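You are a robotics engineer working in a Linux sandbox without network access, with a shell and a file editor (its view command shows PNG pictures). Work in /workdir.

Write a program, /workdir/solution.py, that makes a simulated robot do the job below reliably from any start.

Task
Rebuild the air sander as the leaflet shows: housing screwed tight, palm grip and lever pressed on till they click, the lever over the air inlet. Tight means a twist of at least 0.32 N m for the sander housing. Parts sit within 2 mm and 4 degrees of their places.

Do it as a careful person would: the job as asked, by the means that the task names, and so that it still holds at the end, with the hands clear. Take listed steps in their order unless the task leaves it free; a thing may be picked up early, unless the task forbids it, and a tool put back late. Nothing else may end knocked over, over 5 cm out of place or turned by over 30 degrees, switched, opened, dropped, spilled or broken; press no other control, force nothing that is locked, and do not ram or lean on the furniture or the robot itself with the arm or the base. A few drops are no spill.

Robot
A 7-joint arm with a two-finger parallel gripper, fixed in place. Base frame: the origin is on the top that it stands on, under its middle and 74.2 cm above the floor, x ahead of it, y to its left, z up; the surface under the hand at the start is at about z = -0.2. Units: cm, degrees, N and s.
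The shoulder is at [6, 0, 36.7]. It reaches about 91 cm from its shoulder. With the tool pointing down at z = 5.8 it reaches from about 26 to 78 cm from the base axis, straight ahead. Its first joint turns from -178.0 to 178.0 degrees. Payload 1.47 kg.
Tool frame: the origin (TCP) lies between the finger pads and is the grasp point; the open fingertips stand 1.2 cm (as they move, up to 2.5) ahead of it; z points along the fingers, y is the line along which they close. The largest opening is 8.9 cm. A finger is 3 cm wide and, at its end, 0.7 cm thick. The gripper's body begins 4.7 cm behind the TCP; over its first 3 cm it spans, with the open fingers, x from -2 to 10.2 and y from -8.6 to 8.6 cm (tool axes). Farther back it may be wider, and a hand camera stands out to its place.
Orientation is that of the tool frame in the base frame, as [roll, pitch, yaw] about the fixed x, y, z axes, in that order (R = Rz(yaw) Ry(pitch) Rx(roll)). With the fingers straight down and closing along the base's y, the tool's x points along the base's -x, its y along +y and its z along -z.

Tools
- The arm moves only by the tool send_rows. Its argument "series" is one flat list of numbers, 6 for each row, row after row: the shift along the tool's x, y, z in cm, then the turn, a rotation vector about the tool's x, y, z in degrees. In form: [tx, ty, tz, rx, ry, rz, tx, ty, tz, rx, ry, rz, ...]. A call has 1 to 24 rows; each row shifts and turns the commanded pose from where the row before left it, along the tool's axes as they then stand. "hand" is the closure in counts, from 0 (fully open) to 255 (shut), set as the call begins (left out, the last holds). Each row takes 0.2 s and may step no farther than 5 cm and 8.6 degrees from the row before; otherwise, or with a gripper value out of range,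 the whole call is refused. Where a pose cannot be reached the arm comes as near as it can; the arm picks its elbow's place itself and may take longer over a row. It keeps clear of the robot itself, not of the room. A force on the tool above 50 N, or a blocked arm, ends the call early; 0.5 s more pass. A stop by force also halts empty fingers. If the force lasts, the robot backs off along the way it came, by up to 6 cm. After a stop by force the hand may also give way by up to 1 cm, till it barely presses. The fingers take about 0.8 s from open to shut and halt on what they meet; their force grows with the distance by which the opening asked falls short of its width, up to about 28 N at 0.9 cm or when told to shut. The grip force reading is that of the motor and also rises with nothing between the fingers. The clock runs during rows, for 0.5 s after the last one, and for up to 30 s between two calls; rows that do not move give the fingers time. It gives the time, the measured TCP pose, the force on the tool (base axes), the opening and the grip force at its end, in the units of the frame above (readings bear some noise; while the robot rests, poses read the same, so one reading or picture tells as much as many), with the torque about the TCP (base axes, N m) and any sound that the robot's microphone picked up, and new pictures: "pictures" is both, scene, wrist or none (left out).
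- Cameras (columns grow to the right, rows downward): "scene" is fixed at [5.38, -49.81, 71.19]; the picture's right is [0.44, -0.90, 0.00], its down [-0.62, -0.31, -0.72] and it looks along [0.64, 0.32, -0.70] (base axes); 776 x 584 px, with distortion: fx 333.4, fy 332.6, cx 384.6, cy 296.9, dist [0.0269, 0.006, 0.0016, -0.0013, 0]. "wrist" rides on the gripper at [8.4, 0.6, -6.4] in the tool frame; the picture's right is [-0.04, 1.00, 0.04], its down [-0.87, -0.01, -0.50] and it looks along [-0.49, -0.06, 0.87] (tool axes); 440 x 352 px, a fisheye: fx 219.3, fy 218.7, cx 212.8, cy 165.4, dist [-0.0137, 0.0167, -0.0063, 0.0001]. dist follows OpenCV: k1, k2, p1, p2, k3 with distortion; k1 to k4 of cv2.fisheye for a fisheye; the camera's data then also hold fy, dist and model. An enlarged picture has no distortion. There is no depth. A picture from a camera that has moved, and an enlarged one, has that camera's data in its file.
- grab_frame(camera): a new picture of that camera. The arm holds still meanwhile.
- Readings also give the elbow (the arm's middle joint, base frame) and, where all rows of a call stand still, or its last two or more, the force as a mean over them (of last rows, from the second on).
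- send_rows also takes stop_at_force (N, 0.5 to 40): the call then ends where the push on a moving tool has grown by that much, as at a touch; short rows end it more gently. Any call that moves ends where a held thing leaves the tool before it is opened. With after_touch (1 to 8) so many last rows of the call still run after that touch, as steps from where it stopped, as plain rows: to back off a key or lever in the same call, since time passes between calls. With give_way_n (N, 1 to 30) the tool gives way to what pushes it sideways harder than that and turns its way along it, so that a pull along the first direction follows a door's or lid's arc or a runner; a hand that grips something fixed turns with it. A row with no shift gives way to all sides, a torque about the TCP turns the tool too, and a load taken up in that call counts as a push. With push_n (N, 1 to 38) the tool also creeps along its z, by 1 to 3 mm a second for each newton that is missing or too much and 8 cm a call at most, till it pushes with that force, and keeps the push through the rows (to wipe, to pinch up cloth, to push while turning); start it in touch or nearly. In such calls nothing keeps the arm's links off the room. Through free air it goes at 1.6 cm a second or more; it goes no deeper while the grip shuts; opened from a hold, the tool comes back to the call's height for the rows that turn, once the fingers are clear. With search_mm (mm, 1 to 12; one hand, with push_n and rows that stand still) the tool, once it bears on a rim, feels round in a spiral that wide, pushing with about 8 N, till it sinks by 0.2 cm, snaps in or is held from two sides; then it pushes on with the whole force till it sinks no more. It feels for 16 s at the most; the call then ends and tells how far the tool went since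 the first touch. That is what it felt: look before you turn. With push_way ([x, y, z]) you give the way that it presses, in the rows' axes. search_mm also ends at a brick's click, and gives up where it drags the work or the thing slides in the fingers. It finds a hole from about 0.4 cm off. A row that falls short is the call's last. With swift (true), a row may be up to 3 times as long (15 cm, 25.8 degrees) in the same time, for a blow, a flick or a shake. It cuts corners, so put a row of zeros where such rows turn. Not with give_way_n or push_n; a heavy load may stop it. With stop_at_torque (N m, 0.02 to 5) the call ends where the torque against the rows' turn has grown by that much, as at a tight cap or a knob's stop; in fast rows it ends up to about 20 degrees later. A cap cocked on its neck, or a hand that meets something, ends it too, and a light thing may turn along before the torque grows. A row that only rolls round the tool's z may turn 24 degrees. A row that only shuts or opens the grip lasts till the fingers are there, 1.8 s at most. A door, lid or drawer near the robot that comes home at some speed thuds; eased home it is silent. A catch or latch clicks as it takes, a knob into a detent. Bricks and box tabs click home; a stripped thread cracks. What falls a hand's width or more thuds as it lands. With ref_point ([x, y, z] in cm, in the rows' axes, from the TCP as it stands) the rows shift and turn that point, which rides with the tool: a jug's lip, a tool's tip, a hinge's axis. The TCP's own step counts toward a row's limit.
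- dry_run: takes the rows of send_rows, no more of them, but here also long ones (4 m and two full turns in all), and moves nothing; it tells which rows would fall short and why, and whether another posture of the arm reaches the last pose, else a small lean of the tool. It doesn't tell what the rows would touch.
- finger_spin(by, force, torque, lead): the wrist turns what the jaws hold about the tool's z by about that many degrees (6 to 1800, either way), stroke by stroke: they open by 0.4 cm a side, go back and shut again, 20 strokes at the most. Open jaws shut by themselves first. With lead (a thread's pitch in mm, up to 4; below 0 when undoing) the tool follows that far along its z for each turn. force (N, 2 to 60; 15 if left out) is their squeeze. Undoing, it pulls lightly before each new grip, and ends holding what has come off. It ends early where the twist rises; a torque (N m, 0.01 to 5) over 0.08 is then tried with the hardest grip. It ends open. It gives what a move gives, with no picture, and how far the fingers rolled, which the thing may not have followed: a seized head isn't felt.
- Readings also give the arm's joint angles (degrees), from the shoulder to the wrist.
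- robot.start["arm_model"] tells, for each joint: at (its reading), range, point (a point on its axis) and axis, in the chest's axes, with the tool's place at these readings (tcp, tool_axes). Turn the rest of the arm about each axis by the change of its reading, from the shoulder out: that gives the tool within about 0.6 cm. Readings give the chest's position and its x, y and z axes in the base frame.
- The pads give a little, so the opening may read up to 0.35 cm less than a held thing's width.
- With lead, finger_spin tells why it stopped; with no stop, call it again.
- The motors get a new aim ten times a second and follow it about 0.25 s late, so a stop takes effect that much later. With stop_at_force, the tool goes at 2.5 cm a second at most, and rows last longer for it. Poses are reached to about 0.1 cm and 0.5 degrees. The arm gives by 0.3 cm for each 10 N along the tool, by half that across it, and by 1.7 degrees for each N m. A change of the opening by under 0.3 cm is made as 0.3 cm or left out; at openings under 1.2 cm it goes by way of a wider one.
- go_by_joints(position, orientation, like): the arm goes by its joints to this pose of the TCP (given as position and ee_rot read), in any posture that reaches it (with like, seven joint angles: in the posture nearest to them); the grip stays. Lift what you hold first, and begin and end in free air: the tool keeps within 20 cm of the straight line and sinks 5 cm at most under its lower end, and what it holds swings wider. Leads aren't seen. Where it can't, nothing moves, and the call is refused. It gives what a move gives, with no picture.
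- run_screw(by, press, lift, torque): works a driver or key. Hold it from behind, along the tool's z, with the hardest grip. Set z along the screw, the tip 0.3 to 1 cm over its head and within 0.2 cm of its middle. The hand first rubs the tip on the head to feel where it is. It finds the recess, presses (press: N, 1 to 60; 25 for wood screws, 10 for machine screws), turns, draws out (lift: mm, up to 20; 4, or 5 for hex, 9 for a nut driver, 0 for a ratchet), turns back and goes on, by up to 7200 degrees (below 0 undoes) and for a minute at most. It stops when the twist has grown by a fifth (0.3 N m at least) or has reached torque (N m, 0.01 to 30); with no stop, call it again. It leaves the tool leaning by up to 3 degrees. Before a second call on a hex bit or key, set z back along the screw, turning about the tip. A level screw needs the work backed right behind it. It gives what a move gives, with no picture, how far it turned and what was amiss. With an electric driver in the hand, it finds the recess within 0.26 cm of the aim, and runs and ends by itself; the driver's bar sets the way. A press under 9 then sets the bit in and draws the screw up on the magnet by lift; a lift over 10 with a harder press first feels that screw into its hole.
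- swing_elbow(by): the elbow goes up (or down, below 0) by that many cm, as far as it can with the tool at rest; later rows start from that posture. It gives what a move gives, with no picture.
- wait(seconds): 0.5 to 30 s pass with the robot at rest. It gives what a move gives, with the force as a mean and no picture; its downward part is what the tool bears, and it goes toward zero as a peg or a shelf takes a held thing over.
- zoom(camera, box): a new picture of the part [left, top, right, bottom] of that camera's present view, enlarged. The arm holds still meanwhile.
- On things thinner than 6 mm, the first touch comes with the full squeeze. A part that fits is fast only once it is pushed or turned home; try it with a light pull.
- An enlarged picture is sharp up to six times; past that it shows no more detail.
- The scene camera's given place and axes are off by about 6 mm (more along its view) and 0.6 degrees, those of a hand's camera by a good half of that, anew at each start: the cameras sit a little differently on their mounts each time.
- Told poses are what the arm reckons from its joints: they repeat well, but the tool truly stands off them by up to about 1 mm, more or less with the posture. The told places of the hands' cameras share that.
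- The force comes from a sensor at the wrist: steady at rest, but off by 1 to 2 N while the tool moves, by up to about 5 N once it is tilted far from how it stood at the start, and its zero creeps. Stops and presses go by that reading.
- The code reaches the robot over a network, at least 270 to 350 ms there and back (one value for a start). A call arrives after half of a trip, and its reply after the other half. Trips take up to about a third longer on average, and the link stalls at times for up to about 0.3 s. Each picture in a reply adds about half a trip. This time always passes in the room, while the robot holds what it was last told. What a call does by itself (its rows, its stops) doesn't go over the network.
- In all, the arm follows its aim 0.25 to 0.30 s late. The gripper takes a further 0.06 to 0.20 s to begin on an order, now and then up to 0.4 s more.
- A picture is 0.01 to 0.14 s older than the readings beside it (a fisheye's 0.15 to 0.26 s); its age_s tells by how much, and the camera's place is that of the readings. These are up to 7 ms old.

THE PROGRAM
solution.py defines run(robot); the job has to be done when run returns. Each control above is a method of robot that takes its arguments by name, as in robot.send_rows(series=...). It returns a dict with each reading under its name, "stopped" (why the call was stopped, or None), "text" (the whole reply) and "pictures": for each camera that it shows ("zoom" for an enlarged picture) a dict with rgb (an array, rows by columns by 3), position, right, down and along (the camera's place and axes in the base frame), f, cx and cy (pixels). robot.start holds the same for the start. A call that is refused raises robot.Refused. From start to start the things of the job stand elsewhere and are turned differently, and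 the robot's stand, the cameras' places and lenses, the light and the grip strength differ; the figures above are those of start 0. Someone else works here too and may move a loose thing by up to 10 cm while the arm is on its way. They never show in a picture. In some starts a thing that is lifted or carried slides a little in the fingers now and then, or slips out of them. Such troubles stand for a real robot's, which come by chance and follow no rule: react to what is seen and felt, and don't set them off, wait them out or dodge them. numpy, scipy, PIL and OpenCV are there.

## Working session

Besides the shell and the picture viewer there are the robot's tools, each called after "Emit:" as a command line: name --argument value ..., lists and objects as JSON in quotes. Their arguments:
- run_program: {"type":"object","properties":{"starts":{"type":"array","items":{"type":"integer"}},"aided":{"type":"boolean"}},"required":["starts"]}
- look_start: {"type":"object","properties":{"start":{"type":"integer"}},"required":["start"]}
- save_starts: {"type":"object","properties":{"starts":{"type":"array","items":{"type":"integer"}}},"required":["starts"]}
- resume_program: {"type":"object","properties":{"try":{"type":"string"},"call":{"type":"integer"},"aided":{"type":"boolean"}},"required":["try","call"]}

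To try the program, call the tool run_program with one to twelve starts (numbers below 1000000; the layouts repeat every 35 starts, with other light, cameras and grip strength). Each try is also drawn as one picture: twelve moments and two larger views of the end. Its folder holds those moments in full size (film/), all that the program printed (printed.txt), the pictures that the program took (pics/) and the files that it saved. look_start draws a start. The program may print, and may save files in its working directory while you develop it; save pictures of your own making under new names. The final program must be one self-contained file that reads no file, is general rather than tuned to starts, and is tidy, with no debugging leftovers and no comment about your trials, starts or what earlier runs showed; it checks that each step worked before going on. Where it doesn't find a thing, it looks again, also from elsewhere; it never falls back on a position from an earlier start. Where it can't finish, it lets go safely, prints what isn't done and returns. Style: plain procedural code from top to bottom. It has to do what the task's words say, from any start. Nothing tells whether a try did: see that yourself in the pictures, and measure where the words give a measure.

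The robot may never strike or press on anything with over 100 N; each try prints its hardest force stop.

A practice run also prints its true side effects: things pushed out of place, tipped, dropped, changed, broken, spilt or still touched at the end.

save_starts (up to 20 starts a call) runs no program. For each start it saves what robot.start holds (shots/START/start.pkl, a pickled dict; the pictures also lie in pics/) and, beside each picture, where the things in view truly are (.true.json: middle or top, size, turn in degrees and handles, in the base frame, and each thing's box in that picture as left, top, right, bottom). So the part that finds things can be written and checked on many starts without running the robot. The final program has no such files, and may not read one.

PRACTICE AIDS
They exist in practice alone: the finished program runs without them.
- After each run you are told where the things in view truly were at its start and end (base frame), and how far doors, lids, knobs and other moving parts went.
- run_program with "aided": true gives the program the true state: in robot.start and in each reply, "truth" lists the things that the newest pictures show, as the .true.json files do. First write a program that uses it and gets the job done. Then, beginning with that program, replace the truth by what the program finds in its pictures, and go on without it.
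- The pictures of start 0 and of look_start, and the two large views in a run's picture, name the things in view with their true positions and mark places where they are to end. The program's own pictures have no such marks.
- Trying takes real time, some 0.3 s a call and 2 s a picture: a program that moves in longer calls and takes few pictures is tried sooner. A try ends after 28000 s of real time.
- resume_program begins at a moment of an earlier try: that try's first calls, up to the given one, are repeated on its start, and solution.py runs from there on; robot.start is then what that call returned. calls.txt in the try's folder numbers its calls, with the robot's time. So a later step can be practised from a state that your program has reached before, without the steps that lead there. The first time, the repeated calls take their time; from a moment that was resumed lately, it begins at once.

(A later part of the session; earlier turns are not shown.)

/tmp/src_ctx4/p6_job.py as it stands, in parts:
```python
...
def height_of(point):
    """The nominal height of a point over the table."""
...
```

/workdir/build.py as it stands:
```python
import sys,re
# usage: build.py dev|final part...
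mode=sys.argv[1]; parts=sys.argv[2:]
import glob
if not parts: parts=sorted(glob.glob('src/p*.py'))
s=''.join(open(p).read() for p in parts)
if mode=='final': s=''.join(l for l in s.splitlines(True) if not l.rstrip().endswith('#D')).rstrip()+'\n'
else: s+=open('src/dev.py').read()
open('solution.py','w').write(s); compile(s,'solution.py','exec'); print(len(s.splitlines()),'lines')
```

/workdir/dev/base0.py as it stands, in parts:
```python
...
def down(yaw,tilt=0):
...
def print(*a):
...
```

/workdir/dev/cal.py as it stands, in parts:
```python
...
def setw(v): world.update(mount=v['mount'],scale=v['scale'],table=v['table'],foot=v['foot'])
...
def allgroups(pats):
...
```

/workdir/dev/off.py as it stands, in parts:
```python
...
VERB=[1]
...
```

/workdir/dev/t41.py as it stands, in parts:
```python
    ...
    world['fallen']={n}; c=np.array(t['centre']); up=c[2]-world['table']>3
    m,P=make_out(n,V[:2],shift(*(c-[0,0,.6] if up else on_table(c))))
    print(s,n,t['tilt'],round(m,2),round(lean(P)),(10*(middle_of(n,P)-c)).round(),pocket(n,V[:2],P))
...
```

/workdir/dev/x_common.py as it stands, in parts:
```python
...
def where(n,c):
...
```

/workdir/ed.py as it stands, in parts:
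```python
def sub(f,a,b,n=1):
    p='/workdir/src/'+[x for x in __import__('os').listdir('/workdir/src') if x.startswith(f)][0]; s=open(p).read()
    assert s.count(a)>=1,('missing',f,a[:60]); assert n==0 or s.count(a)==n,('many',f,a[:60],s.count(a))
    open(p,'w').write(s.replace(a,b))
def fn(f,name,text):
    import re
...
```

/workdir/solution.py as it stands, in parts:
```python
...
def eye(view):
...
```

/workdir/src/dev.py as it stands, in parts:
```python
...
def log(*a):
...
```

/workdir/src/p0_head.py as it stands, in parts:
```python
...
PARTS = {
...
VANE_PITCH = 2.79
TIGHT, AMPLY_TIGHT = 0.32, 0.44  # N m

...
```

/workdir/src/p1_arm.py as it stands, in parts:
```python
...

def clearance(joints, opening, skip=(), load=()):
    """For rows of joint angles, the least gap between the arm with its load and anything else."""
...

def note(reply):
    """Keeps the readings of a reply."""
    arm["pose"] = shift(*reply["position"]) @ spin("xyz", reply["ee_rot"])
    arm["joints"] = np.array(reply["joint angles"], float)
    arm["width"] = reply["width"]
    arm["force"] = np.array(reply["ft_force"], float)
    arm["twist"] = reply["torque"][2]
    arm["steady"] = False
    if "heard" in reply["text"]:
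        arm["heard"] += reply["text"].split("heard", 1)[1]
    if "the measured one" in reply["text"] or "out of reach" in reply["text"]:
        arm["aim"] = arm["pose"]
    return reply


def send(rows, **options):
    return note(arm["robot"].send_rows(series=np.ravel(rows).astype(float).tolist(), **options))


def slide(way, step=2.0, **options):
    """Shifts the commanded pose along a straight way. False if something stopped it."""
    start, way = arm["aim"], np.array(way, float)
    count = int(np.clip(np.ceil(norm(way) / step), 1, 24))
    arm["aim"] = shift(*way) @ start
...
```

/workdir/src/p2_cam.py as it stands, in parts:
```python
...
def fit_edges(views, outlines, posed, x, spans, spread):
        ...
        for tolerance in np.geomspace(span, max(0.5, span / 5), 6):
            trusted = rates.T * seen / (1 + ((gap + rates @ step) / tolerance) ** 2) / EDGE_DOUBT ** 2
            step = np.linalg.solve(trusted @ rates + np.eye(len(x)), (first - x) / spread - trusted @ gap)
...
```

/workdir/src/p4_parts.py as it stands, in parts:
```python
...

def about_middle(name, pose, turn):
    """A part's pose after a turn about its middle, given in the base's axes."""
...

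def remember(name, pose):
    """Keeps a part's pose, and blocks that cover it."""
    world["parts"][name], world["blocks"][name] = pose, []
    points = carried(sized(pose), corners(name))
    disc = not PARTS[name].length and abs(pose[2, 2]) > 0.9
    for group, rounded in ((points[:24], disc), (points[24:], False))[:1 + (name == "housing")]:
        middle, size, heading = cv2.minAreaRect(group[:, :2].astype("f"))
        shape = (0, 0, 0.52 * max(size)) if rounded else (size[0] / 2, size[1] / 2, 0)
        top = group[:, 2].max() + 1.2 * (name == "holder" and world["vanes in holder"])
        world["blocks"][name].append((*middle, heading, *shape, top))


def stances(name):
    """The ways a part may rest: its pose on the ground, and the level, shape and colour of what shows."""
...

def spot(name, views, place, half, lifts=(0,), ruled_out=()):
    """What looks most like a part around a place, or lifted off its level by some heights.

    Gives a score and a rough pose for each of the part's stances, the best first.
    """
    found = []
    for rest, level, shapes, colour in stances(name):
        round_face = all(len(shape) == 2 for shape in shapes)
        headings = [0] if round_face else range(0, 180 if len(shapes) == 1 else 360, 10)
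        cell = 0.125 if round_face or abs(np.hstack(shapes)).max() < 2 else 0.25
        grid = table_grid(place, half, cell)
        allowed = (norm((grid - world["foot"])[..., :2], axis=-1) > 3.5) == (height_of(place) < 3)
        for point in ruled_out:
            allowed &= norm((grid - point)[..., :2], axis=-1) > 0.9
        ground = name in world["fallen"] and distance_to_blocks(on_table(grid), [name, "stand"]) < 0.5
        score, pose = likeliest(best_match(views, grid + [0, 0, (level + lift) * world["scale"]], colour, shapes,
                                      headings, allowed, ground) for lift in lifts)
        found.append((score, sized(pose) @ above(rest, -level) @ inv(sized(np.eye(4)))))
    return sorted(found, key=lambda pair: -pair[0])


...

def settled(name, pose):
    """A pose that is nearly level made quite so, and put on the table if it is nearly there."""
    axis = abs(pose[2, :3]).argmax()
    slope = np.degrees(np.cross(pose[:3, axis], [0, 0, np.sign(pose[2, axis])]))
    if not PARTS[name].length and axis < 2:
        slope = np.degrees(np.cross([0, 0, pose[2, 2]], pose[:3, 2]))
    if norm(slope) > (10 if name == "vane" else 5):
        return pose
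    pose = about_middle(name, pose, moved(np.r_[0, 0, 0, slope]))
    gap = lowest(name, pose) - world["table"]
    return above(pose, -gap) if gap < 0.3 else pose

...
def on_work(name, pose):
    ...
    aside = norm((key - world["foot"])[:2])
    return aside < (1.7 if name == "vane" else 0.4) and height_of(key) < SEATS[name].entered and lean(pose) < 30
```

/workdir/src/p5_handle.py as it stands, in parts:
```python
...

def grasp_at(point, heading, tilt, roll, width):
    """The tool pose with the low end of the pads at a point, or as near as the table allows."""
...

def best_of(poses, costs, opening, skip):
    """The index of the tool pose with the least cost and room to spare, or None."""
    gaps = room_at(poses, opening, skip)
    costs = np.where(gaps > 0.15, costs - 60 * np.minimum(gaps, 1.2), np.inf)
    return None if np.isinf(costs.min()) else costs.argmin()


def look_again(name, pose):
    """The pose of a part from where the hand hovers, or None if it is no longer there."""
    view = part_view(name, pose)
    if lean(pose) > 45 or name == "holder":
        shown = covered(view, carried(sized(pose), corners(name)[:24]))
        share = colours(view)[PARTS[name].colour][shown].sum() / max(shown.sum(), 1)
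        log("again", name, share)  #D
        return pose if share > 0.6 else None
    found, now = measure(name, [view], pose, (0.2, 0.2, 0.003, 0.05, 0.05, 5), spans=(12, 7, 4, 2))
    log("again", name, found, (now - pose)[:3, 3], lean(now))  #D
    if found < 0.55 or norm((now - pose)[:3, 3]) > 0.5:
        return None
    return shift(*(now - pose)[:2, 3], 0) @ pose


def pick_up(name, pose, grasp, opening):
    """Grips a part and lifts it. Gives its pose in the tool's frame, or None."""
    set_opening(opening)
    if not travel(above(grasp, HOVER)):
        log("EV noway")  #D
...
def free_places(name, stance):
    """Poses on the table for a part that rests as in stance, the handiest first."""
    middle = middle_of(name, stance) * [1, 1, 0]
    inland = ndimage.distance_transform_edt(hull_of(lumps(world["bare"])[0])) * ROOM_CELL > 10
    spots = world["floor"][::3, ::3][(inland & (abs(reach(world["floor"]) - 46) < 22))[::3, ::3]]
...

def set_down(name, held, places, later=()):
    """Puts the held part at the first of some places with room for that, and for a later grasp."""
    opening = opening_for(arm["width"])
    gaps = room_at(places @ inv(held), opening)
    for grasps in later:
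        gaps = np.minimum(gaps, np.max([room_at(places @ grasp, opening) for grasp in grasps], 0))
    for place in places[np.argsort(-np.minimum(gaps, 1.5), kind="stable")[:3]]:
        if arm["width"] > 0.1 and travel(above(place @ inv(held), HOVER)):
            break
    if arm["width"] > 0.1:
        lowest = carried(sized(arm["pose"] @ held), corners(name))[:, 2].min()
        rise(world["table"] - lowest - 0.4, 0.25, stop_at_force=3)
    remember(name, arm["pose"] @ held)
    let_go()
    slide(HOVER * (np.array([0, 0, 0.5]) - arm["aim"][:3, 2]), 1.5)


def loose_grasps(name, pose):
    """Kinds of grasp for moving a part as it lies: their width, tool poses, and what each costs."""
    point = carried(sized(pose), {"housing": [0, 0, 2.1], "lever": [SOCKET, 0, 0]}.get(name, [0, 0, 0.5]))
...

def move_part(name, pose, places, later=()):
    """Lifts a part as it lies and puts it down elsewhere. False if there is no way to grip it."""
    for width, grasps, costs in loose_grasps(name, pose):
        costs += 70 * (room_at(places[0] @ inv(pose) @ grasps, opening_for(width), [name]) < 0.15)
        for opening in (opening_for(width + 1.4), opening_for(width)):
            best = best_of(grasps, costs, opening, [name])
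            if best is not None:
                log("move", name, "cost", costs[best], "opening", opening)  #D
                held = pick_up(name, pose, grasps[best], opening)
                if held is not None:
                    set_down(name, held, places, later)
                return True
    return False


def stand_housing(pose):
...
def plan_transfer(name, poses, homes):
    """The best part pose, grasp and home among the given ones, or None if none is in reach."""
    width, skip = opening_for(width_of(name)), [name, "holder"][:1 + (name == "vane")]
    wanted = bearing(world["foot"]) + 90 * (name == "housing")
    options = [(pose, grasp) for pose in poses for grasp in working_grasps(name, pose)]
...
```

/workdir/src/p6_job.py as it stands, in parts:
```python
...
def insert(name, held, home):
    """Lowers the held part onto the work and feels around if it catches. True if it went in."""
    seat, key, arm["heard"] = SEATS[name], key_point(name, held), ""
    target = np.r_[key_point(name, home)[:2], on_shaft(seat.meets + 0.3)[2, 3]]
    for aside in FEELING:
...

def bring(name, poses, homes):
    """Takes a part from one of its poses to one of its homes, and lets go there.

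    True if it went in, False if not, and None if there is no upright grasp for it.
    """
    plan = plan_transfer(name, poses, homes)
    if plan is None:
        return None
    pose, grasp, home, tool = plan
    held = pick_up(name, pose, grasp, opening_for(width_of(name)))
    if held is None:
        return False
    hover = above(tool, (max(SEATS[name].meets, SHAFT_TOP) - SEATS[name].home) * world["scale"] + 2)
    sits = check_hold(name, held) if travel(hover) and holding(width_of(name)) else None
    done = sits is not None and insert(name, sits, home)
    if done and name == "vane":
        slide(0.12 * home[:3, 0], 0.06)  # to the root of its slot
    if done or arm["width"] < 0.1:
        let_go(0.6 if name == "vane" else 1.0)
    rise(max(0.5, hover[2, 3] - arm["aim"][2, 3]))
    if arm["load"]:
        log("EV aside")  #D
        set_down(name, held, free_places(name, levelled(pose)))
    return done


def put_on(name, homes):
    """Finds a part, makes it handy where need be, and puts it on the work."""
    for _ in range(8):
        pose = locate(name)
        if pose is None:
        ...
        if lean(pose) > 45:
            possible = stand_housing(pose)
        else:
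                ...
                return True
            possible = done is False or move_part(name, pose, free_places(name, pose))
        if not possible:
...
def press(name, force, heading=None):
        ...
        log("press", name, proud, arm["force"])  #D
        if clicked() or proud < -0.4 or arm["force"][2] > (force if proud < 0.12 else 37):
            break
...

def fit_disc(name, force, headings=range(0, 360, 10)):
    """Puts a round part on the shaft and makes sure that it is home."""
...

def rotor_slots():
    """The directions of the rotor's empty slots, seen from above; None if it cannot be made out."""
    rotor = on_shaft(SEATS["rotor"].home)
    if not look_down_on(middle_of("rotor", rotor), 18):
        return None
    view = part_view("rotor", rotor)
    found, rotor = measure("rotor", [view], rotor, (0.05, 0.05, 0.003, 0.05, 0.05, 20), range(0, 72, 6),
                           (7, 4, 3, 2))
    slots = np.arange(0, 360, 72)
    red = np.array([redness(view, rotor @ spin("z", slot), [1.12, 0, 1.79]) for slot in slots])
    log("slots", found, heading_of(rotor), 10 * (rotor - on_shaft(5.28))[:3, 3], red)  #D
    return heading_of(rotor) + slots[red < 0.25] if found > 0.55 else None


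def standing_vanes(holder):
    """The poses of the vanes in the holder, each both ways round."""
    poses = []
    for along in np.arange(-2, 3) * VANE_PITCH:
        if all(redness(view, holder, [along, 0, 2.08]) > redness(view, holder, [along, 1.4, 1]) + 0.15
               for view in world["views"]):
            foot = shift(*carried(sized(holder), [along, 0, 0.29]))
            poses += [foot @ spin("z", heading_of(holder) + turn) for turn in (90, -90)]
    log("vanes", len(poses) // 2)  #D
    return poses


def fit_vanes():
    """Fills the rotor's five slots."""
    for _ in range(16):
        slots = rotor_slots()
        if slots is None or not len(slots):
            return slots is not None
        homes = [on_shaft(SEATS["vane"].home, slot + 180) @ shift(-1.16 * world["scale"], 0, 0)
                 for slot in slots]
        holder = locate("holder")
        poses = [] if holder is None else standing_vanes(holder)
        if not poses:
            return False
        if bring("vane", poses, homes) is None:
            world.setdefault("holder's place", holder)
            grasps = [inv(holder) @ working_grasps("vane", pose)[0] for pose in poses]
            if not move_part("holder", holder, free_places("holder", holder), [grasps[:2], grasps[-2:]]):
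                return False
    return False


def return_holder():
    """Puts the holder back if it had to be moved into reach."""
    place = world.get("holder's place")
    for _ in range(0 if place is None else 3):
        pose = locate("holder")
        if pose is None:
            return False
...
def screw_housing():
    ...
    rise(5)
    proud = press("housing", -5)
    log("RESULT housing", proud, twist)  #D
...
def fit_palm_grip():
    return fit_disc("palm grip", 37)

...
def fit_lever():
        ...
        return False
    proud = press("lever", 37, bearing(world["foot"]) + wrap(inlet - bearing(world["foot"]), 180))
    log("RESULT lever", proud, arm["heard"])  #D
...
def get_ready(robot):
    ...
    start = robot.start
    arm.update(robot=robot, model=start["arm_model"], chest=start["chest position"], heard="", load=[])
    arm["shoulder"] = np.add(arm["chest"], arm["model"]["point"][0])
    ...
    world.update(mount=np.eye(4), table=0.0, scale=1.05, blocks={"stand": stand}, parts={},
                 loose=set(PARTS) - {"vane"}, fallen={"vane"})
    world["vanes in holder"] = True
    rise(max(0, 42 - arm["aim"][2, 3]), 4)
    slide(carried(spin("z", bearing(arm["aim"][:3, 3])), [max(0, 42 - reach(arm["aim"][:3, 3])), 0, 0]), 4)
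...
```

```bash
cd /workdir && cp -r src /tmp/src_ctx5 && cat > /tmp/e1.py <<'E'
from ed import *
# ---- p1
fn('p1','note','''
def note(reply):
    """Keeps the readings of a reply."""
    arm["pose"] = shift(*reply["position"]) @ spin("xyz", reply["ee_rot"])
    arm["joints"] = np.array(reply["joint angles"], float)
    arm["width"] = reply["width"]
    arm["force"] = np.array(reply["ft_force"], float)
    arm["twist"] = reply["torque"][2]
    arm["steady"] = False
    if "heard" in reply["text"]:
        arm["heard"] += reply["text"].split("heard", 1)[1]
    if "left the tool" in reply["text"]:
        settle()  # till the fingers have shut on whatever is left
    if "the measured one" in reply["text"] or "out of reach" in reply["text"]:
        arm["aim"] = arm["pose"]
    return reply


def settle():
    if not arm["steady"]:
        note(arm["robot"].wait(seconds=0.5))
        arm["steady"] = True
''')
fn('p2','settle','')
sub('p1','''def clearance(joints''','''def hand_height(pose, opening):
    """How far the hand's lowest point is over the table."""
    balls = hand_balls(opening)
    return (carried(pose, balls[:, :3])[:, 2] - balls[:, 3]).min() - world["table"]


def clearance(joints''')
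# ---- p4
fn('p4','remember','''
def remember(name, pose):
    """Keeps a part's pose, and blocks that cover it."""
    world["parts"][name], world["blocks"][name] = pose, []
    points = carried(sized(pose), corners(name))
    disc = not PARTS[name].length and abs(pose[2, 2]) > 0.9
    for group, rounded in ((points[:24], disc), (points[24:], False))[:1 + (name == "housing")]:
        middle, size, heading = cv2.minAreaRect(group[:, :2].astype("f"))
        shape = (0, 0, 0.52 * max(size)) if rounded else (size[0] / 2, size[1] / 2, 0)
        world["blocks"][name].append((*middle, heading, *shape, group[:, 2].max()))
    if name == "holder" and "vane" in world["loose"]:
        world["blocks"]["vanes"] = [block_at(pose, 2 * VANE_PITCH + 0.15, 0.4, 0, 2.1)]
''')
sub('p4','''def about_middle(''','''def grounded(name, pose):
    return above(pose, world["table"] - lowest(name, pose))


def about_middle(''')
fn('p4','spot','''
def spot(name, views, place, half, lifts=(0,), ruled_out=()):
    """What looks most like a part around a place, or lifted off its level by some heights.

    Gives a score and a rough pose for each of the part's stances, the best first.
    """
    found, in_holder = [], world["blocks"].get("vanes", []) if name == "vane" else []
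    for rest, level, shapes, colour in stances(name):
        round_face = all(len(shape) == 2 for shape in shapes)
        headings = [0] if round_face else range(0, 180 if len(shapes) == 1 else 360, 10)
        grid = table_grid(place, half, 0.125 if round_face or abs(np.hstack(shapes)).max() < 2 else 0.25)
        allowed = (norm((grid - world["foot"])[..., :2], axis=-1) > 3) == (height_of(place) < 3)
        for point in [*ruled_out, *in_holder]:
            allowed &= norm(grid[..., :2] - point[:2], axis=-1) > 0.9
        ground = name in world["fallen"] and distance_to_blocks(on_table(grid), [name, "stand"]) < 0.5
        score, pose = likeliest(best_match(views, grid + [0, 0, (level + lift) * world["scale"]],
                                           colour, shapes, headings, allowed, ground) for lift in lifts)
        found.append((score, sized(pose) @ above(rest, -level) @ inv(sized(np.eye(4)))))
    return sorted(found, key=lambda pair: -pair[0])
''')
fn('p4','make_out','''
def wrong_face(name, view, pose):
    """Whether an end plate shows its bearing pocket where that pose has none, or the other way round."""
    upright = lean(pose) < 90
    rim = find_edges(view, circle(1.15, PARTS[name].height * upright), sized(inv(eye(view)) @ pose), 9)[2]
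    expected = upright == (name == "upper plate")
    return "plate" in name and abs(pose[2, 2]) > 0.7 and (rim.mean() > 0.5) != expected


def make_out(name, views, rough):
    """The pose of a part that close views show near a rough pose, and how much speaks for it."""
    place = np.r_[middle_of(name, rough)[:2], lowest(name, rough)]
    lifts, flips, tilts = [0], [np.eye(4)], [np.eye(4)]
    spread, spans = (0.3, 0.3, 0.08, 1, 1, 30), (14, 9, 5, 3, 2)
    if name in world["fallen"]:
        lifts = np.arange(0, 2.6, 0.5) if height_of(place) < 3 else np.arange(-2, 5, 0.5)
        tilts += [spin(axis, angle) for axis in "xy" for angle in (-20, 20)]
        spread, spans = (0.3, 0.3, 0.4, 15, 15, 30), (24, 18, *spans)
        if name in ONE_WAY_UP:
            flips.append(above(spin("x", 180), PARTS[name].height * world["scale"]))
    turns = {"rotor": range(0, 72, 12), "cylinder": range(0, 360, 45), "lever": (0, 180)}.get(name, (0,))
    fits = []
    for score, guess in spot(name, views, place, 3 + max(PARTS[name][:3]), lifts):
        if name == "housing" and lean(guess) > 45:
            tries = [(0.25 + 0.7 * score, guess)]
        elif name == "vane":
            tries = [measure_vane(views, guess)]
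        else:
            tries = []
            for tilt in tilts:
                tries += [measure(name, views, about_middle(name, guess, tilt) @ flip, spread, turns, spans)
                          for flip in flips]
                if likeliest(tries)[0] > 0.7:
                    break
        fits += [(found + 0.3 * score - 0.5 * wrong_face(name, views[0], pose), pose) for found, pose in tries]
        found, pose = likeliest(tries); log("fit", name, score, found, lean(pose), height_of([0, 0, lowest(name, pose)]), _err(name, pose))  #D
    return likeliest(fits)
''')
fn('p4','settled','''
def settled(name, pose):
    """A pose that is nearly level and nearly on the table, made quite so."""
    axis = abs(pose[2, :3]).argmax()
    slope = np.degrees(np.cross(pose[:3, axis], [0, 0, np.sign(pose[2, axis])]))
    if not PARTS[name].length and axis < 2:
        slope = np.degrees(np.cross([0, 0, pose[2, 2]], pose[:3, 2]))
    level = about_middle(name, pose, moved(np.r_[0, 0, 0, slope]))
    gap = lowest(name, level) - world["table"]
    return grounded(name, level) if norm(slope) < 15 and gap < 0.3 - 0.015 * norm(slope) else pose
''')
sub('p4','''    return aside < (1.7 if name == "vane" else 0.4) and height_of(key) < SEATS[name].entered and lean(pose) < 30''',
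'''    entered = height_of(key) < SEATS[name].entered and lean(pose) < 30
    return entered and aside < (1.7 if name == "vane" else 0.4)''')
# ---- p5
fn('p5','opening_for','''
def opening_for(width, spare=1.2):
    return min(width + spare, WIDEST)
''')
fn('p5','grasp_at','''
def dropped(name):
    """Whether the fingers have lost their part. It is then looked for from under the hand on."""
    if arm["width"] < 0.1 and arm["load"]:
        log("EV lost")  #D
        world["parts"][name] = shift(*on_table(arm["pose"][:3, 3]))
        world["fallen"].add(name)
        arm["load"] = []
    return not arm["load"]


def floor_for(name, pose):
    """How low the fingertips may come beside a part."""
    heights = carried(sized(pose), corners(name))[:, 2]
    return max(heights.min(), world["table"]) + min(0.15, 0.25 * np.ptp(heights) - 0.06)


def grasp_at(point, heading, tilt, roll, width, floor):
    """The tool pose with the low end of the pads at a point, or as near as a floor allows."""
    tip = fingertip(width)
    pose = shift(*point) @ pointing_down(heading, tilt, roll) @ shift(np.clip(tilt / 20, -1, 1), 0, 0.5 - tip)
    ends = [(x, y * (width / 2 + 1.3), tip) for x in (-1.5, 1.5) for y in (-1, 1)]
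    return above(pose, max(0, floor - carried(pose, ends)[:, 2].min()))
''')
fn('p5','best_of','''
def best_of(poses, costs, opening, skip):
    """The index of the tool pose with the least cost and room to spare, or None. It varies after misses."""
    gaps = room_at(poses, opening, skip)
    costs = costs + np.random.default_rng(arm["misses"]).uniform(0, 20 * arm["misses"], len(costs))
    costs = np.where(gaps > 0.15, costs - 60 * np.minimum(gaps, 1.2), np.inf)
    return None if np.isinf(costs.min()) else costs.argmin()
''')
fn('p5','look_again','''
def look_again(name, pose):
    """The pose of a part from where the hand hovers, or None if it is no longer there."""
    if name in world["fallen"] and not handy(pose) and "holder" not in beneath(name, pose, 1):
        return pose
    view = part_view(name, pose)
    if lean(pose) > 45 or name == "holder":
        shown = covered(view, carried(sized(pose), corners(name)[:24]))
        share = colours(view)[PARTS[name].colour][shown].sum() / max(shown.sum(), 1)
        log("again", name, share)  #D
        return pose if share > 0.6 else None
    found, now = measure(name, [view], pose, (0.2, 0.2, 0.003, 0.05, 0.05, 5), spans=(12, 7, 4, 2))
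    log("again", name, found, (now - pose)[:3, 3], lean(now))  #D
    if found < 0.55 or norm((now - pose)[:3, 3]) > 0.5:
        return None
    return shift(*(now - pose)[:2, 3], 0) @ pose
''')
sub('p5','''    if name in world["fallen"] and not handy(pose) and "holder" not in beneath(name, pose, 1):
        return pose
''','''    if name in world["fallen"] and lean(pose) > 0.01:
        return pose
''')
fn('p5','pick_up','''
def pick_up(name, pose, grasp, opening, skip=()):
    """Grips a part and lifts it. Gives its pose in the tool's frame, or None."""
    arm["misses"] += 1
    set_opening(opening)
    if not travel(above(grasp, HOVER), skip):
        log("EV noway")  #D
        return None
    now = look_again(name, pose)
    if now is None:
        log("EV gone")  #D
        return None
    way = (now - pose + grasp - arm["pose"])[:3, 3]
    slide(way * [1, 1, 0.2])
    if not rise(0.8 * way[2], 0.4, stop_at_force=4):
        rise(0.15)
    reached = arm["pose"][2, 3] - grasp[2, 3] < 1.3
    if reached:
        send(np.zeros((4, 6)), hand=255)
    held = inv(arm["pose"]) @ now
    if reached and 0.1 < arm["width"] < opening:
        world["blocks"].pop(name, None)
        arm["load"] = [np.c_[carried(sized(held), corners(name)), np.full(len(corners(name)), 0.3)]]
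        rise(1.2, 0.4)
    else:
        log("EV nogrip")  #D
        world["fallen"].add(name)
        set_opening(opening)
    rise(grasp[2, 3] + HOVER - arm["aim"][2, 3], 1.2)
    if dropped(name):
        rise(grasp[2, 3] + HOVER - arm["aim"][2, 3])
        return None
    arm["misses"] = 0
    return held
''')
sub('p5','def pick_up(name, pose, grasp, opening, skip=()):','def pick_up(name, pose, grasp, opening):')
sub('p5','travel(above(grasp, HOVER), skip)','travel(above(grasp, HOVER))')
sub('p5','''    middle = middle_of(name, stance) * [1, 1, 0]
''','''    middle, stance = middle_of(name, stance) * [1, 1, 0], grounded(name, stance)
''')
fn('p5','set_down','''
def set_down(name, held, places, later=()):
    """Puts the held part at the first of some places with room for that, and for a later grasp."""
    opening, tools = opening_for(arm["width"]), places @ inv(held)
    tools = above(tools, max(0, 0.01 - hand_height(tools[0], opening)))
    gaps = room_at(tools, opening)
    for grasps in later:
        gaps = np.minimum(gaps, np.max([room_at(places @ grasp, opening) for grasp in grasps], 0))
    for tool in tools[np.argsort(-np.minimum(gaps, 1.5), kind="stable")[:4]]:
        if dropped(name) or travel(above(tool, HOVER)):
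            break
    if not dropped(name):
        way = lowest(name, arm["pose"] @ held) - world["table"] + 0.25
        rise(-min(way, hand_height(arm["pose"], opening) + 0.1), 0.25, stop_at_force=3)
    if not dropped(name):
        remember(name, grounded(name, arm["pose"] @ held))
        let_go()
    slide(HOVER * (np.array([0, 0, 0.5]) - arm["aim"][:3, 2]), 1.5)
''')
fn('p5','loose_grasps','''
def pinches(name, pose):
    """Where a part can be pinched as it lies: a point, the width, the hand's headings and an extra depth."""
    length, radius, height = PARTS[name][:3]
    middle, axis = [0, 0, height / 2], pose[:3, 2]
    across = pose[:3, 1] if length else np.cross(axis, [0, 0, 1])
    ways = [([SOCKET * (name == "lever"), 0, height / 2], 2 * radius, across, 0),
            (middle, 2 * length, pose[:3, 0], 0), (middle, height, axis, 0)]
    if name == "housing":
        # End to end, the fingertips stay short of the stud.
        ways = [([0, 0, 2.1], 2 * radius, across, 0.6), ([0, 0, 3.25], 6.5, axis, -1.7)]
    return [(carried(sized(pose), point), width * world["scale"],
             direction(closing) + np.arange(90, 450, 180 if norm(closing) > 0.1 else 15), depth)
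            for point, width, closing, depth in ways if 0 < width < 7.5 and abs(closing[2]) < 0.72]


def loose_grasps(name, pose):
    """Kinds of grasp for moving a part as it lies, the surest first.

    Each has an opening, the blocks that the fingers may come down on, tool poses and their costs.
    """
    heights, floor = carried(sized(pose), corners(name))[:, 2], floor_for(name, pose)
    rolls = (0, 15, -15, 30, -30) if name == "housing" and lean(pose) > 45 else (0,)
    for level in (heights.min() + 0.3, min(heights.max() - 0.3, heights.min() + 1)):
        low = [other for other, group in world["blocks"].items() if all(block[-1] < level for block in group)]
        for point, width, headings, depth in pinches(name, pose):
            for spare, most in ((2.6, 30), (1.2, 15), (0.5, 0)):
                ways = np.array([(heading + askew, tilt, roll, abs(tilt) + 2 * abs(askew) + 2 * abs(roll))
                                 for heading in headings for tilt in TILTS for roll in rolls
                                 for askew in (range(-most, most + 1, 15) if len(headings) == 2 else [0])])
                grasps = [grasp_at(point, *way[:3], width, floor) for way in ways] @ shift(0, 0, depth)
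                costs = ways[:, 3] + 0.05 * abs(wrap(ways[:, 0] - bearing(point)))
                yield opening_for(width, spare), [name, *low], grasps, costs
''')
fn('p5','move_part','''
def move_part(name, pose, places, later=()):
    """Lifts a part as it lies and puts it down elsewhere. False if there is no way to grip it."""
    for opening, skip, grasps, costs in loose_grasps(name, pose):
        costs += 70 * (room_at(above(places[0], 0.1) @ inv(pose) @ grasps, opening, [name]) < 0.15)
        best = best_of(grasps, costs, opening, skip)
        if best is not None:
            log("move", name, "cost", costs[best], "opening", opening, skip)  #D
            held = pick_up(name, pose, grasps[best], opening)
            if held is not None:
                set_down(name, held, places, later)
            return True
    log("EV nograsp")  #D
    return False
''')
fn('p5','stand_housing','''
def tipping_grasps(name, pose):
    """Slanted grasps for tipping a part onto its underside, and its pose after each.

    One that is upside down is turned just so far that it falls the right way.
    """
    point, width, headings, _ = pinches(name, pose)[0]
    back, tilts = {"housing": (0.3, (50, -35)), "vane": (0.75, (64,))}.get(name, (0, (64,)))
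    grasps, ends = [], []
    for heading in headings[::1 + len(headings) // 12]:
        ahead = spin("z", heading)
        angle = np.degrees(np.arctan2(-pose[:3, 2] @ ahead[:3, 0], pose[2, 2]))
        angle %= 360 if name in (*ONE_WAY_UP, "housing") else 180
        for tilt in tilts if angle < 200 else ():
            grasps.append(grasp_at(point - carried(ahead, [back, 0, 0.5]), heading + 180 * (tilt < 0), tilt, 0,
                                   width, floor_for(name, pose)))
            ends.append(about_middle(name, pose, ahead @ spin("y", min(angle, 120)) @ inv(ahead)))
    return np.array(grasps), ends, opening_for(width, 1.8)


def tip_up(name, pose):
    """Turns a part the right way up, or first lays it where the hand has room for that."""
    grasps, ends, opening = tipping_grasps(name, pose)
    best = best_of(grasps, 50 * (grasps[:, 2, 0] < 0), opening, [name])
    if best is None:
        return move_part(name, pose, free_places(name, pose), [inv(pose) @ grasps])
    log("EV tip")  #D
    held = pick_up(name, pose, grasps[best], opening)
    if held is not None:
        later = [inv(on_shaft(0)) @ working_grasps(name, on_shaft(0))[:2]] if name == "housing" else []
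        set_down(name, held, free_places(name, ends[best]), later)
    return True
''')
sub('p5','''    width, skip = opening_for(width_of(name)), [name, "holder"][:1 + (name == "vane")]
''','''    width, skip = opening_for(width_of(name)), [name]
    if name == "vane":
        poses, skip = [*poses, *(poses @ spin("z", 180))], [name, "holder", "vanes"]
''')
sub('p0','''EDGE_DOUBT''','''TILTS = (0, 10, -10, 20, -20, 30, -30, 40, 45, 50, 60)  # of the hand, to reach a part
EDGE_DOUBT''')
# ---- p6
fn('p6','bring','''
def bring(name, poses, homes):
    """Takes a part from one of its poses to one of its homes, and lets go there.

    True if it went in, False if not, and None if there is no upright grasp for it.
    """
    plan = plan_transfer(name, poses, homes)
    if plan is None:
        return None
    pose, grasp, home, tool = plan
    held = pick_up(name, pose, grasp, opening_for(width_of(name)))
    if held is None:
        return False
    hover = above(tool, (max(SEATS[name].meets, SHAFT_TOP) - SEATS[name].home) * world["scale"] + 2)
    arrived = travel(hover)
    sits = check_hold(name, held) if arrived and holding(width_of(name)) else None
    done = sits is not None and insert(name, sits, home)
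    world["fallen"].add(name)
    if done:
        if name == "vane":
            slide(0.12 * home[:3, 0], 0.06)  # to the root of its slot
        let_go(0.6 if name == "vane" else 1.0)
        world["parts"][name] = home
    if arrived:
        rise(max(0.5, hover[2, 3] - arm["aim"][2, 3]))
    if not dropped(name):
        log("EV aside")  #D
        set_down(name, held, free_places(name, levelled(pose)))
    return done
''')
fn('p6','put_on','''
def advance(name, homes):
    """Finds a part and puts it on the work, or first makes it handy.

    True if it is in, False if not yet, and None if nothing more can be done.
    """
    pose = locate(name)
    if pose is None:
        return None
    if on_work(name, pose):
        log("EV onwork")  #D
        return True
    done = bring(name, [pose], homes) if lean(pose) < 3 and height_of(pose[:3, 3]) < 0.3 else None
    if done is not None:
        return done
    shifted = tip_up(name, pose) if lean(pose) > 45 else move_part(name, pose, free_places(name, pose))
    return False if shifted else None


def put_on(name, homes):
    for _ in range(12):
        done = advance(name, homes)
        if done is not False:
            break
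    world["loose"].discard(name)
    world["blocks"].pop(name, None)
    return bool(done)
''')
sub('p6','''        if clicked() or proud < -0.4 or arm["force"][2] > (force if proud < 0.12 else 37):''',
'''        if clicked() or proud < -0.4 or arm["force"][2] > (force if proud < 0.12 else FIRM_PUSH):''')
sub('p6','''fit_disc("palm grip", 37)''','''fit_disc("palm grip", FIRM_PUSH)''')
sub('p6','''press("lever", 37,''','''press("lever", FIRM_PUSH,''')
sub('p0','''TIGHT, AMPLY''','''FIRM_PUSH = 38  # N
TIGHT, AMPLY''')
fn('p6','fit_disc','''
def fit_part(name, homes, force, heading=None):
    """Puts a part on the work and makes sure by touch that it is home."""
    for _ in range(3):
        if not put_on(name, homes):
            return False
        proud = press(name, force, heading)
        if proud > 0.2:
            proud = press(name, FIRM_PUSH, heading)
        log("RESULT", name, proud, arm["heard"])  #D
        if proud > -0.4:
            return proud < 0.2
    return False


def fit_disc(name, force, headings=range(0, 360, 10)):
    """Puts a round part of the motor on the shaft."""
    done = fit_part(name, [on_shaft(SEATS[name].home, heading) for heading in headings], force)
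    block_work(2.4, SEATS[name].home + PARTS[name].height)
    return done
''')
fn('p6','rotor_slots','''
def rotor_slots():
    """The directions of the rotor's empty slots, seen from above; None if it cannot be made out.

    A vane that lies across a slot does not fill it.
    """
    rotor, slots = on_shaft(SEATS["rotor"].home), np.arange(0, 360, 72)
    if not look_down_on(middle_of("rotor", rotor), 18):
        return None
    view = part_view("rotor", rotor)
    found, rotor = measure("rotor", [view], rotor, (0.05, 0.05, 0.003, 0.05, 0.05, 20), range(0, 72, 6),
                           (7, 4, 3, 2))
    red = np.array([[redness(view, rotor @ spin("z", slot), [1.12, aside, 1.79]) > 0.25
                     for aside in (0, -0.38, 0.38)] for slot in slots])
    log("slots", found, heading_of(rotor), 10 * (rotor - on_shaft(5.28))[:3, 3], red.astype(int).tolist())  #D
    return heading_of(rotor) + slots[~red[:, 0] | red[:, 1:].any(1)] if found > 0.45 else None
''')
fn('p6','standing_vanes','''
def standing_vanes(holder):
    """The poses of the vanes in the holder."""
    poses = [shift(*carried(sized(holder), [along, 0, 0.29])) @ spin("z", heading_of(holder) + 90)
             for along in np.arange(-2, 3) * VANE_PITCH
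             if all(redness(view, holder, [along, 0, 2.08]) > redness(view, holder, [along, 1.4, 1]) + 0.15
                    for view in world["views"])]
    log("vanes", len(poses))  #D
    return poses
''')
fn('p6','fit_vanes','''
def fit_vanes():
    """Fills the rotor's five slots. A vane that has left the holder comes first."""
    for _ in range(30):
        slots = rotor_slots()
        if slots is None or not len(slots):
            world["loose"].discard("vane")
            world["blocks"].update(vane=[], vanes=[])
            return slots is not None
        homes = [on_shaft(SEATS["vane"].home, slot + 180) @ shift(-1.16 * world["scale"], 0, 0)
                 for slot in slots]
        holder = locate("holder")
        poses = [] if holder is None or arm["misses"] > 3 else standing_vanes(holder)
        world["blocks"]["vanes"] = [block_at(pose, 0.4, 0.15, 0, 2.1) for pose in poses]
        if len(poses) < len(slots) and advance("vane", homes) is not None:
            continue
        if not poses:
            return False
        if bring("vane", poses, homes) is None:
            world.setdefault("holder's place", holder)
            ends = [[inv(holder) @ working_grasps("vane", pose @ spin("z", turn))[0] for turn in (0, 180)]
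                    for pose in (poses[0], poses[-1])]
            if not move_part("holder", holder, free_places("holder", holder), ends):
                return False
    return False
''')
E
python3 /tmp/e1.py 2>&1 || (cp /tmp/e1.py ./e_tmp.py && python3 e_tmp.py; rm e_tmp.py); grep -n "def " src/p6_job.py
```

```text
3:def sink_to(point, height, step, force):
10:def line_up(point, target):
19:def check_hold(name, held):
32:def insert(name, held, home):
52:def bring(name, poses, homes):
82:def advance(name, homes):
100:def put_on(name, homes):
110:def clicked():
114:def press(name, force, heading=None):
140:def fit_part(name, homes, force, heading=None):
154:def fit_disc(name, force, headings=range(0, 360, 10)):
161:def redness(view, pose, point):
166:def rotor_slots():
183:def standing_vanes(holder):
193:def fit_vanes():
219:def return_holder():
233:def turn_housing(height):
257:def screw_housing():
272:def fit_palm_grip():
276:def inlet_heading():
289:def fit_lever():
303:def get_ready(robot):
333:def run(robot):
```

```bash
cd /workdir && python3 - <<'E'
from ed import *
sub('p6','''    for _ in range(30):
        slots = rotor_slots()
        if slots is None or not len(slots):
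            world["loose"].discard("vane")
''','''    world["loose"].discard("vane")
    for _ in range(30):
        slots = rotor_slots()
        if slots is None or not len(slots):
''')
fn('p6','inlet_heading','')
fn('p6','screw_housing','''
def find_inlet():
    """Notes the direction of the fitted housing's inlet. False if it cannot be made out."""
    housing = on_shaft(SEATS["housing"].home)
    for apart in (0, 8):
        look_down_on(middle_of("housing", housing), 26, apart)
        view = part_view("housing", housing)
        ring = carried(sized(housing), circle(3.4, 4.8, count=360)[None, :, :3])
        rough = ndimage.gaussian_filter1d(tones(sample(view, ring))[0][0], 9, mode="wrap").argmax()
        found, pose = measure("housing", [view], housing, (0.05, 0.05, 0.01, 0.1, 0.1, 5), [rough], (6, 4, 2))
        log("inlet", found, rough, heading_of(pose), _err("housing", pose))  #D
        if found > 0.35:
            world["inlet"] = heading_of(pose)
            block_work(2.75, SEATS["lever"].home)
            world["blocks"]["work"].append(block_at(sized(pose) @ shift(4.3, 0, 0), 1.6, 0.9, 0, 8.8))
            return True
    return False


def screw_housing():
    """Puts the housing over the motor and turns it till it is tight and down."""
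    if not put_on("housing", [on_shaft(SEATS["housing"].home, turn) for turn in range(0, 360, 2)]):
        return False
    block_work(6, 11.5)
    for stroke in range(14):
        twist = turn_housing(max(3.85 - 0.075 * stroke, SEATS["housing"].home))
        if twist is None or twist > TIGHT:
            break
    rise(5)
    proud = press("housing", -5)
    log("RESULT housing", proud, twist)  #D
    return twist is not None and twist > TIGHT and abs(proud) < 0.2 and find_inlet()
''')
fn('p6','fit_palm_grip','''
def fit_palm_grip():
    homes = [on_shaft(SEATS["palm grip"].home, heading) for heading in range(0, 360, 10)]
    return fit_part("palm grip", homes, FIRM_PUSH) and clicked()
''')
fn('p6','fit_lever','''
def fit_lever():
    """Presses the lever on with its thin end over the inlet."""
    home = on_shaft(SEATS["lever"].home, world["inlet"]) @ shift(-SOCKET * world["scale"], 0, 0)
    outward = bearing(world["foot"])
    return fit_part("lever", [home], FIRM_PUSH, outward + wrap(world["inlet"] - outward, 180)) and clicked()
''')
sub('p6','''heard="", load=[])''','''heard="", load=[],
               misses=0)''')
sub('p6','''loose=set(PARTS) - {"vane"}, fallen={"vane"})
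    world["vanes in holder"] = True
''','''loose=set(PARTS), fallen={"vane"})
''')
s=open('src/p6_job.py').read(); a=s.index('def run(robot)')
s=s[:a]+'''def run(robot):
    steps = [
        ("large bearing", lambda: fit_disc("large bearing", 28)),
        ("lower end plate", lambda: fit_disc("lower plate", TOUCH)),
        ("rotor", lambda: fit_disc("rotor", TOUCH, bearing(world["foot"]) + np.arange(36, 360, 72))),
        ("cylinder", lambda: fit_disc("cylinder", TOUCH)),
        ("vanes", fit_vanes),
        ("upper end plate", lambda: fit_disc("upper plate", TOUCH)),
        ("small bearing", lambda: fit_disc("small bearing", 28)),
        ("housing", screw_housing),
        ("palm grip", fit_palm_grip),
        ("lever", fit_lever),
    ]
    arm["tag"] = "finding"  #D
    if not get_ready(robot):
        print("Nothing is done: the fixture could not be found and measured.")
        return
    for number, (name, step) in enumerate(steps):
        log("=====", name); arm["tag"] = name  #D
        if not step():
            print("Not done:", ", ".join(name for name, _ in steps[number:]))
            break
    else:
        print("The sander is rebuilt.")
    log("===== end"); arm["tag"] = "end"  #D
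    if not return_holder():
        print("Not done: putting the vane holder back")
    look_down_on(world["foot"], SURVEY_DISTANCE)
    _final()  #D


'''
open('src/p6_job.py','w').write(s)
sub('p6','press("housing", -5)','press("housing", TOUCH)')
sub('p0','FIRM_PUSH = 38  # N','TOUCH, FIRM_PUSH = -5, 38  # N that end a press; any touch exceeds the first')
E
grep -h "RESULT palm\|RESULT lever" runs/02[4-7]_*/log.txt runs/032_*/log.txt | sort | awk '{printf "%s %s %s %s; ", $2,$3,$4,$6}' ; echo; grep -n -A45 "===== lever" runs/032_start230/log.txt | tail -3 >/dev/null; awk '/===== lever/{f=1} f' runs/032_start230/log.txt | grep -E "heard|insert|press|search" | cut -c1-260 | head -30
```

```text
lever -0.000 : ; lever -0.003 : ; lever -0.012 : ; lever -0.013 : ; lever -0.014 : ; lever -0.018 : ; lever -0.019 : ; lever -0.023 : ; lever -0.023 : ; lever -0.031  ; lever -0.038 : ; lever -0.063 : ; palm grip -0.001 snap; palm grip -0.001 snap; palm grip -0.006 snap; palm grip -0.008 snap; palm grip -0.008 snap; palm grip -0.009 snap; palm grip -0.011 snap; palm grip -0.042 snap; palm grip -0.044 snap; palm grip -0.045 snap; palm grip -0.046 snap; palm grip -0.068 snap; palm grip -0.146 snap; palm grip 0.007 snap; 
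#768 1339.5 send [41.09, 31.1, 12.91] F [2.1, 0.3, -1.0] Tz 0.020 w 1.560 {'push_n': 8, 'search_mm': 4} the tool went since the first touch: [-0.04, -0.04, -0.49] | heard: snap | stopped in row 2: it sank and bears again, or is held from two sides; the command
insert lever 10.380 (0, 0)
press lever -0.002 [ 0.4 -0.7  1.9]
press lever -0.012 [-1.5 -2.5  7.5]
press lever -0.012 [-4.4 -3.4 13.8]
press lever -0.022 [-5.  -4.4 19.3]
press lever -0.022 [-5.9 -5.9 25. ]
press lever -0.022 [-6.9 -5.7 30. ]
press lever -0.022 [-7.6 -7.1 35.6]
press lever -0.031 [-7.1 -6.1 39.8]
```

```bash
cd /workdir && python3 - <<'E'
from ed import *
sub('p6','''    seat, key, arm["heard"] = SEATS[name], key_point(name, held), ""
''','''    seat, key = SEATS[name], key_point(name, held)
''')
sub('p6','''    for _ in range(3):
        if not put_on(name, homes):''','''    arm["heard"] = ""
    for _ in range(3):
        if not put_on(name, homes):''')
E
cat > src/x_slip.py <<'E'
# ---- practice only: lets parts go at random moments, to exercise the recovery
_travel=travel; _R={}; _cnt={}
_PROB={'vane':.45,'holder':.15,'housing':.15}
def travel(goal,skip=()):
    import sys
    fr=sys._getframe(1); name=fr.f_locals.get('name')
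    if not arm['load'] or name is None: return _travel(goal,skip)
    rng=_R.setdefault('r',np.random.default_rng(int(abs(world['foot'][0]*1e4))))
    if _cnt.get(name,0)>=(3 if name=='vane' else 1) or rng.random()>_PROB.get(name,.3): return _travel(goal,skip)
    _cnt[name]=_cnt.get(name,0)+1; u=rng.random(); a=arm['aim']; d=(goal-a)[:3,3]; op=counts(arm['width']+1.2)
    if u<.25: send(np.zeros((4,6)),hand=op); mode='start'
    elif u<.45:
        if not _travel(goal,skip): return False
        send(np.zeros((4,6)),hand=op); mode='end'
    else:
        mid=shift(*(-d*[1,1,0]*rng.uniform(.3,.8)))@goal
        if not _travel(mid,skip): return False
        slide(d*[1,1,0]/max(norm(d[:2]),.1)*4,1.0,hand=op); mode='mid'
    send(np.zeros((4,6)),hand=255); log('EV DROP-'+mode)
    return False


E
python3 build.py dev && cat > dev/t42.py <<'E'
# regression of make_out on recorded nominal inspections
exec(open('dev/cal.py').read()); VERB[0]=0
import time
R={}
for n,g in allgroups(sys.argv[1:]):
    if g['who']=='inspect' and len(g['views'])==2:
        v=g['views'][-1]; setw(v); world['fallen']=set()
        if v['f0']<.5: continue
        t0=time.time(); m,P=make_out(n,g['views'],v['P0']); P=settled(n,P)
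        R.setdefault(n,[]).append((m,10*norm((P-v['P0'])[:2,3]),lean(P),time.time()-t0,abs(wrap(heading_of(P)-heading_of(v['P0']),{'rotor':72,'holder':180}.get(n,360)))*(n in('rotor','holder','lever','housing','cylinder'))))
        if m<.85 or R[n][-1][1]>1 or lean(P)>.1: print(v['d'],v['i'],n,np.round(R[n][-1],2))
for n in R: a=np.array(R[n]); print(n,len(a),'merit min',a[:,0].min().round(2),'max',a[:,1:].max(0).round(2))
E
python3 dev/t42.py 032
```

```text
1770 lines
032_start222 44 rotor [ 0.35  2.26  0.    0.12 20.07]
032_start222 49 rotor [ 0.32  2.76  0.    0.12 32.13]
032_start222 54 rotor [ 0.3   0.22  0.    0.12 20.33]
032_start222 59 rotor [0.33 3.19 0.   0.12 6.53]
032_start222 83 rotor [ 0.3   2.53  0.    0.12 31.41]
032_start222 87 rotor [ 0.26  3.33  0.    0.13 14.93]
032_start222 91 rotor [ 0.35  0.2   0.    0.13 24.46]
large bearing 13 merit min 1.24 max [0.04 0.   0.04 0.  ]
lower plate 14 merit min 1.15 max [0.15 0.   0.04 0.  ]
rotor 26 merit min 0.26 max [ 3.33  0.    0.13 32.13]
cylinder 13 merit min 0.99 max [ 0.29  0.    0.12 12.07]
holder 89 merit min 0.94 max [0.41 0.   0.23 0.09]
upper plate 9 merit min 1.14 max [0.12 0.   0.04 0.  ]
small bearing 10 merit min 1.09 max [0.02 0.   0.04 0.  ]
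housing 9 merit min 1.12 max [0.37 0.   0.87 0.06]
palm grip 14 merit min 1.04 max [0.09 0.   0.04 0.  ]
lever 33 merit min 1.15 max [0.07 0.   0.14 0.04]
```

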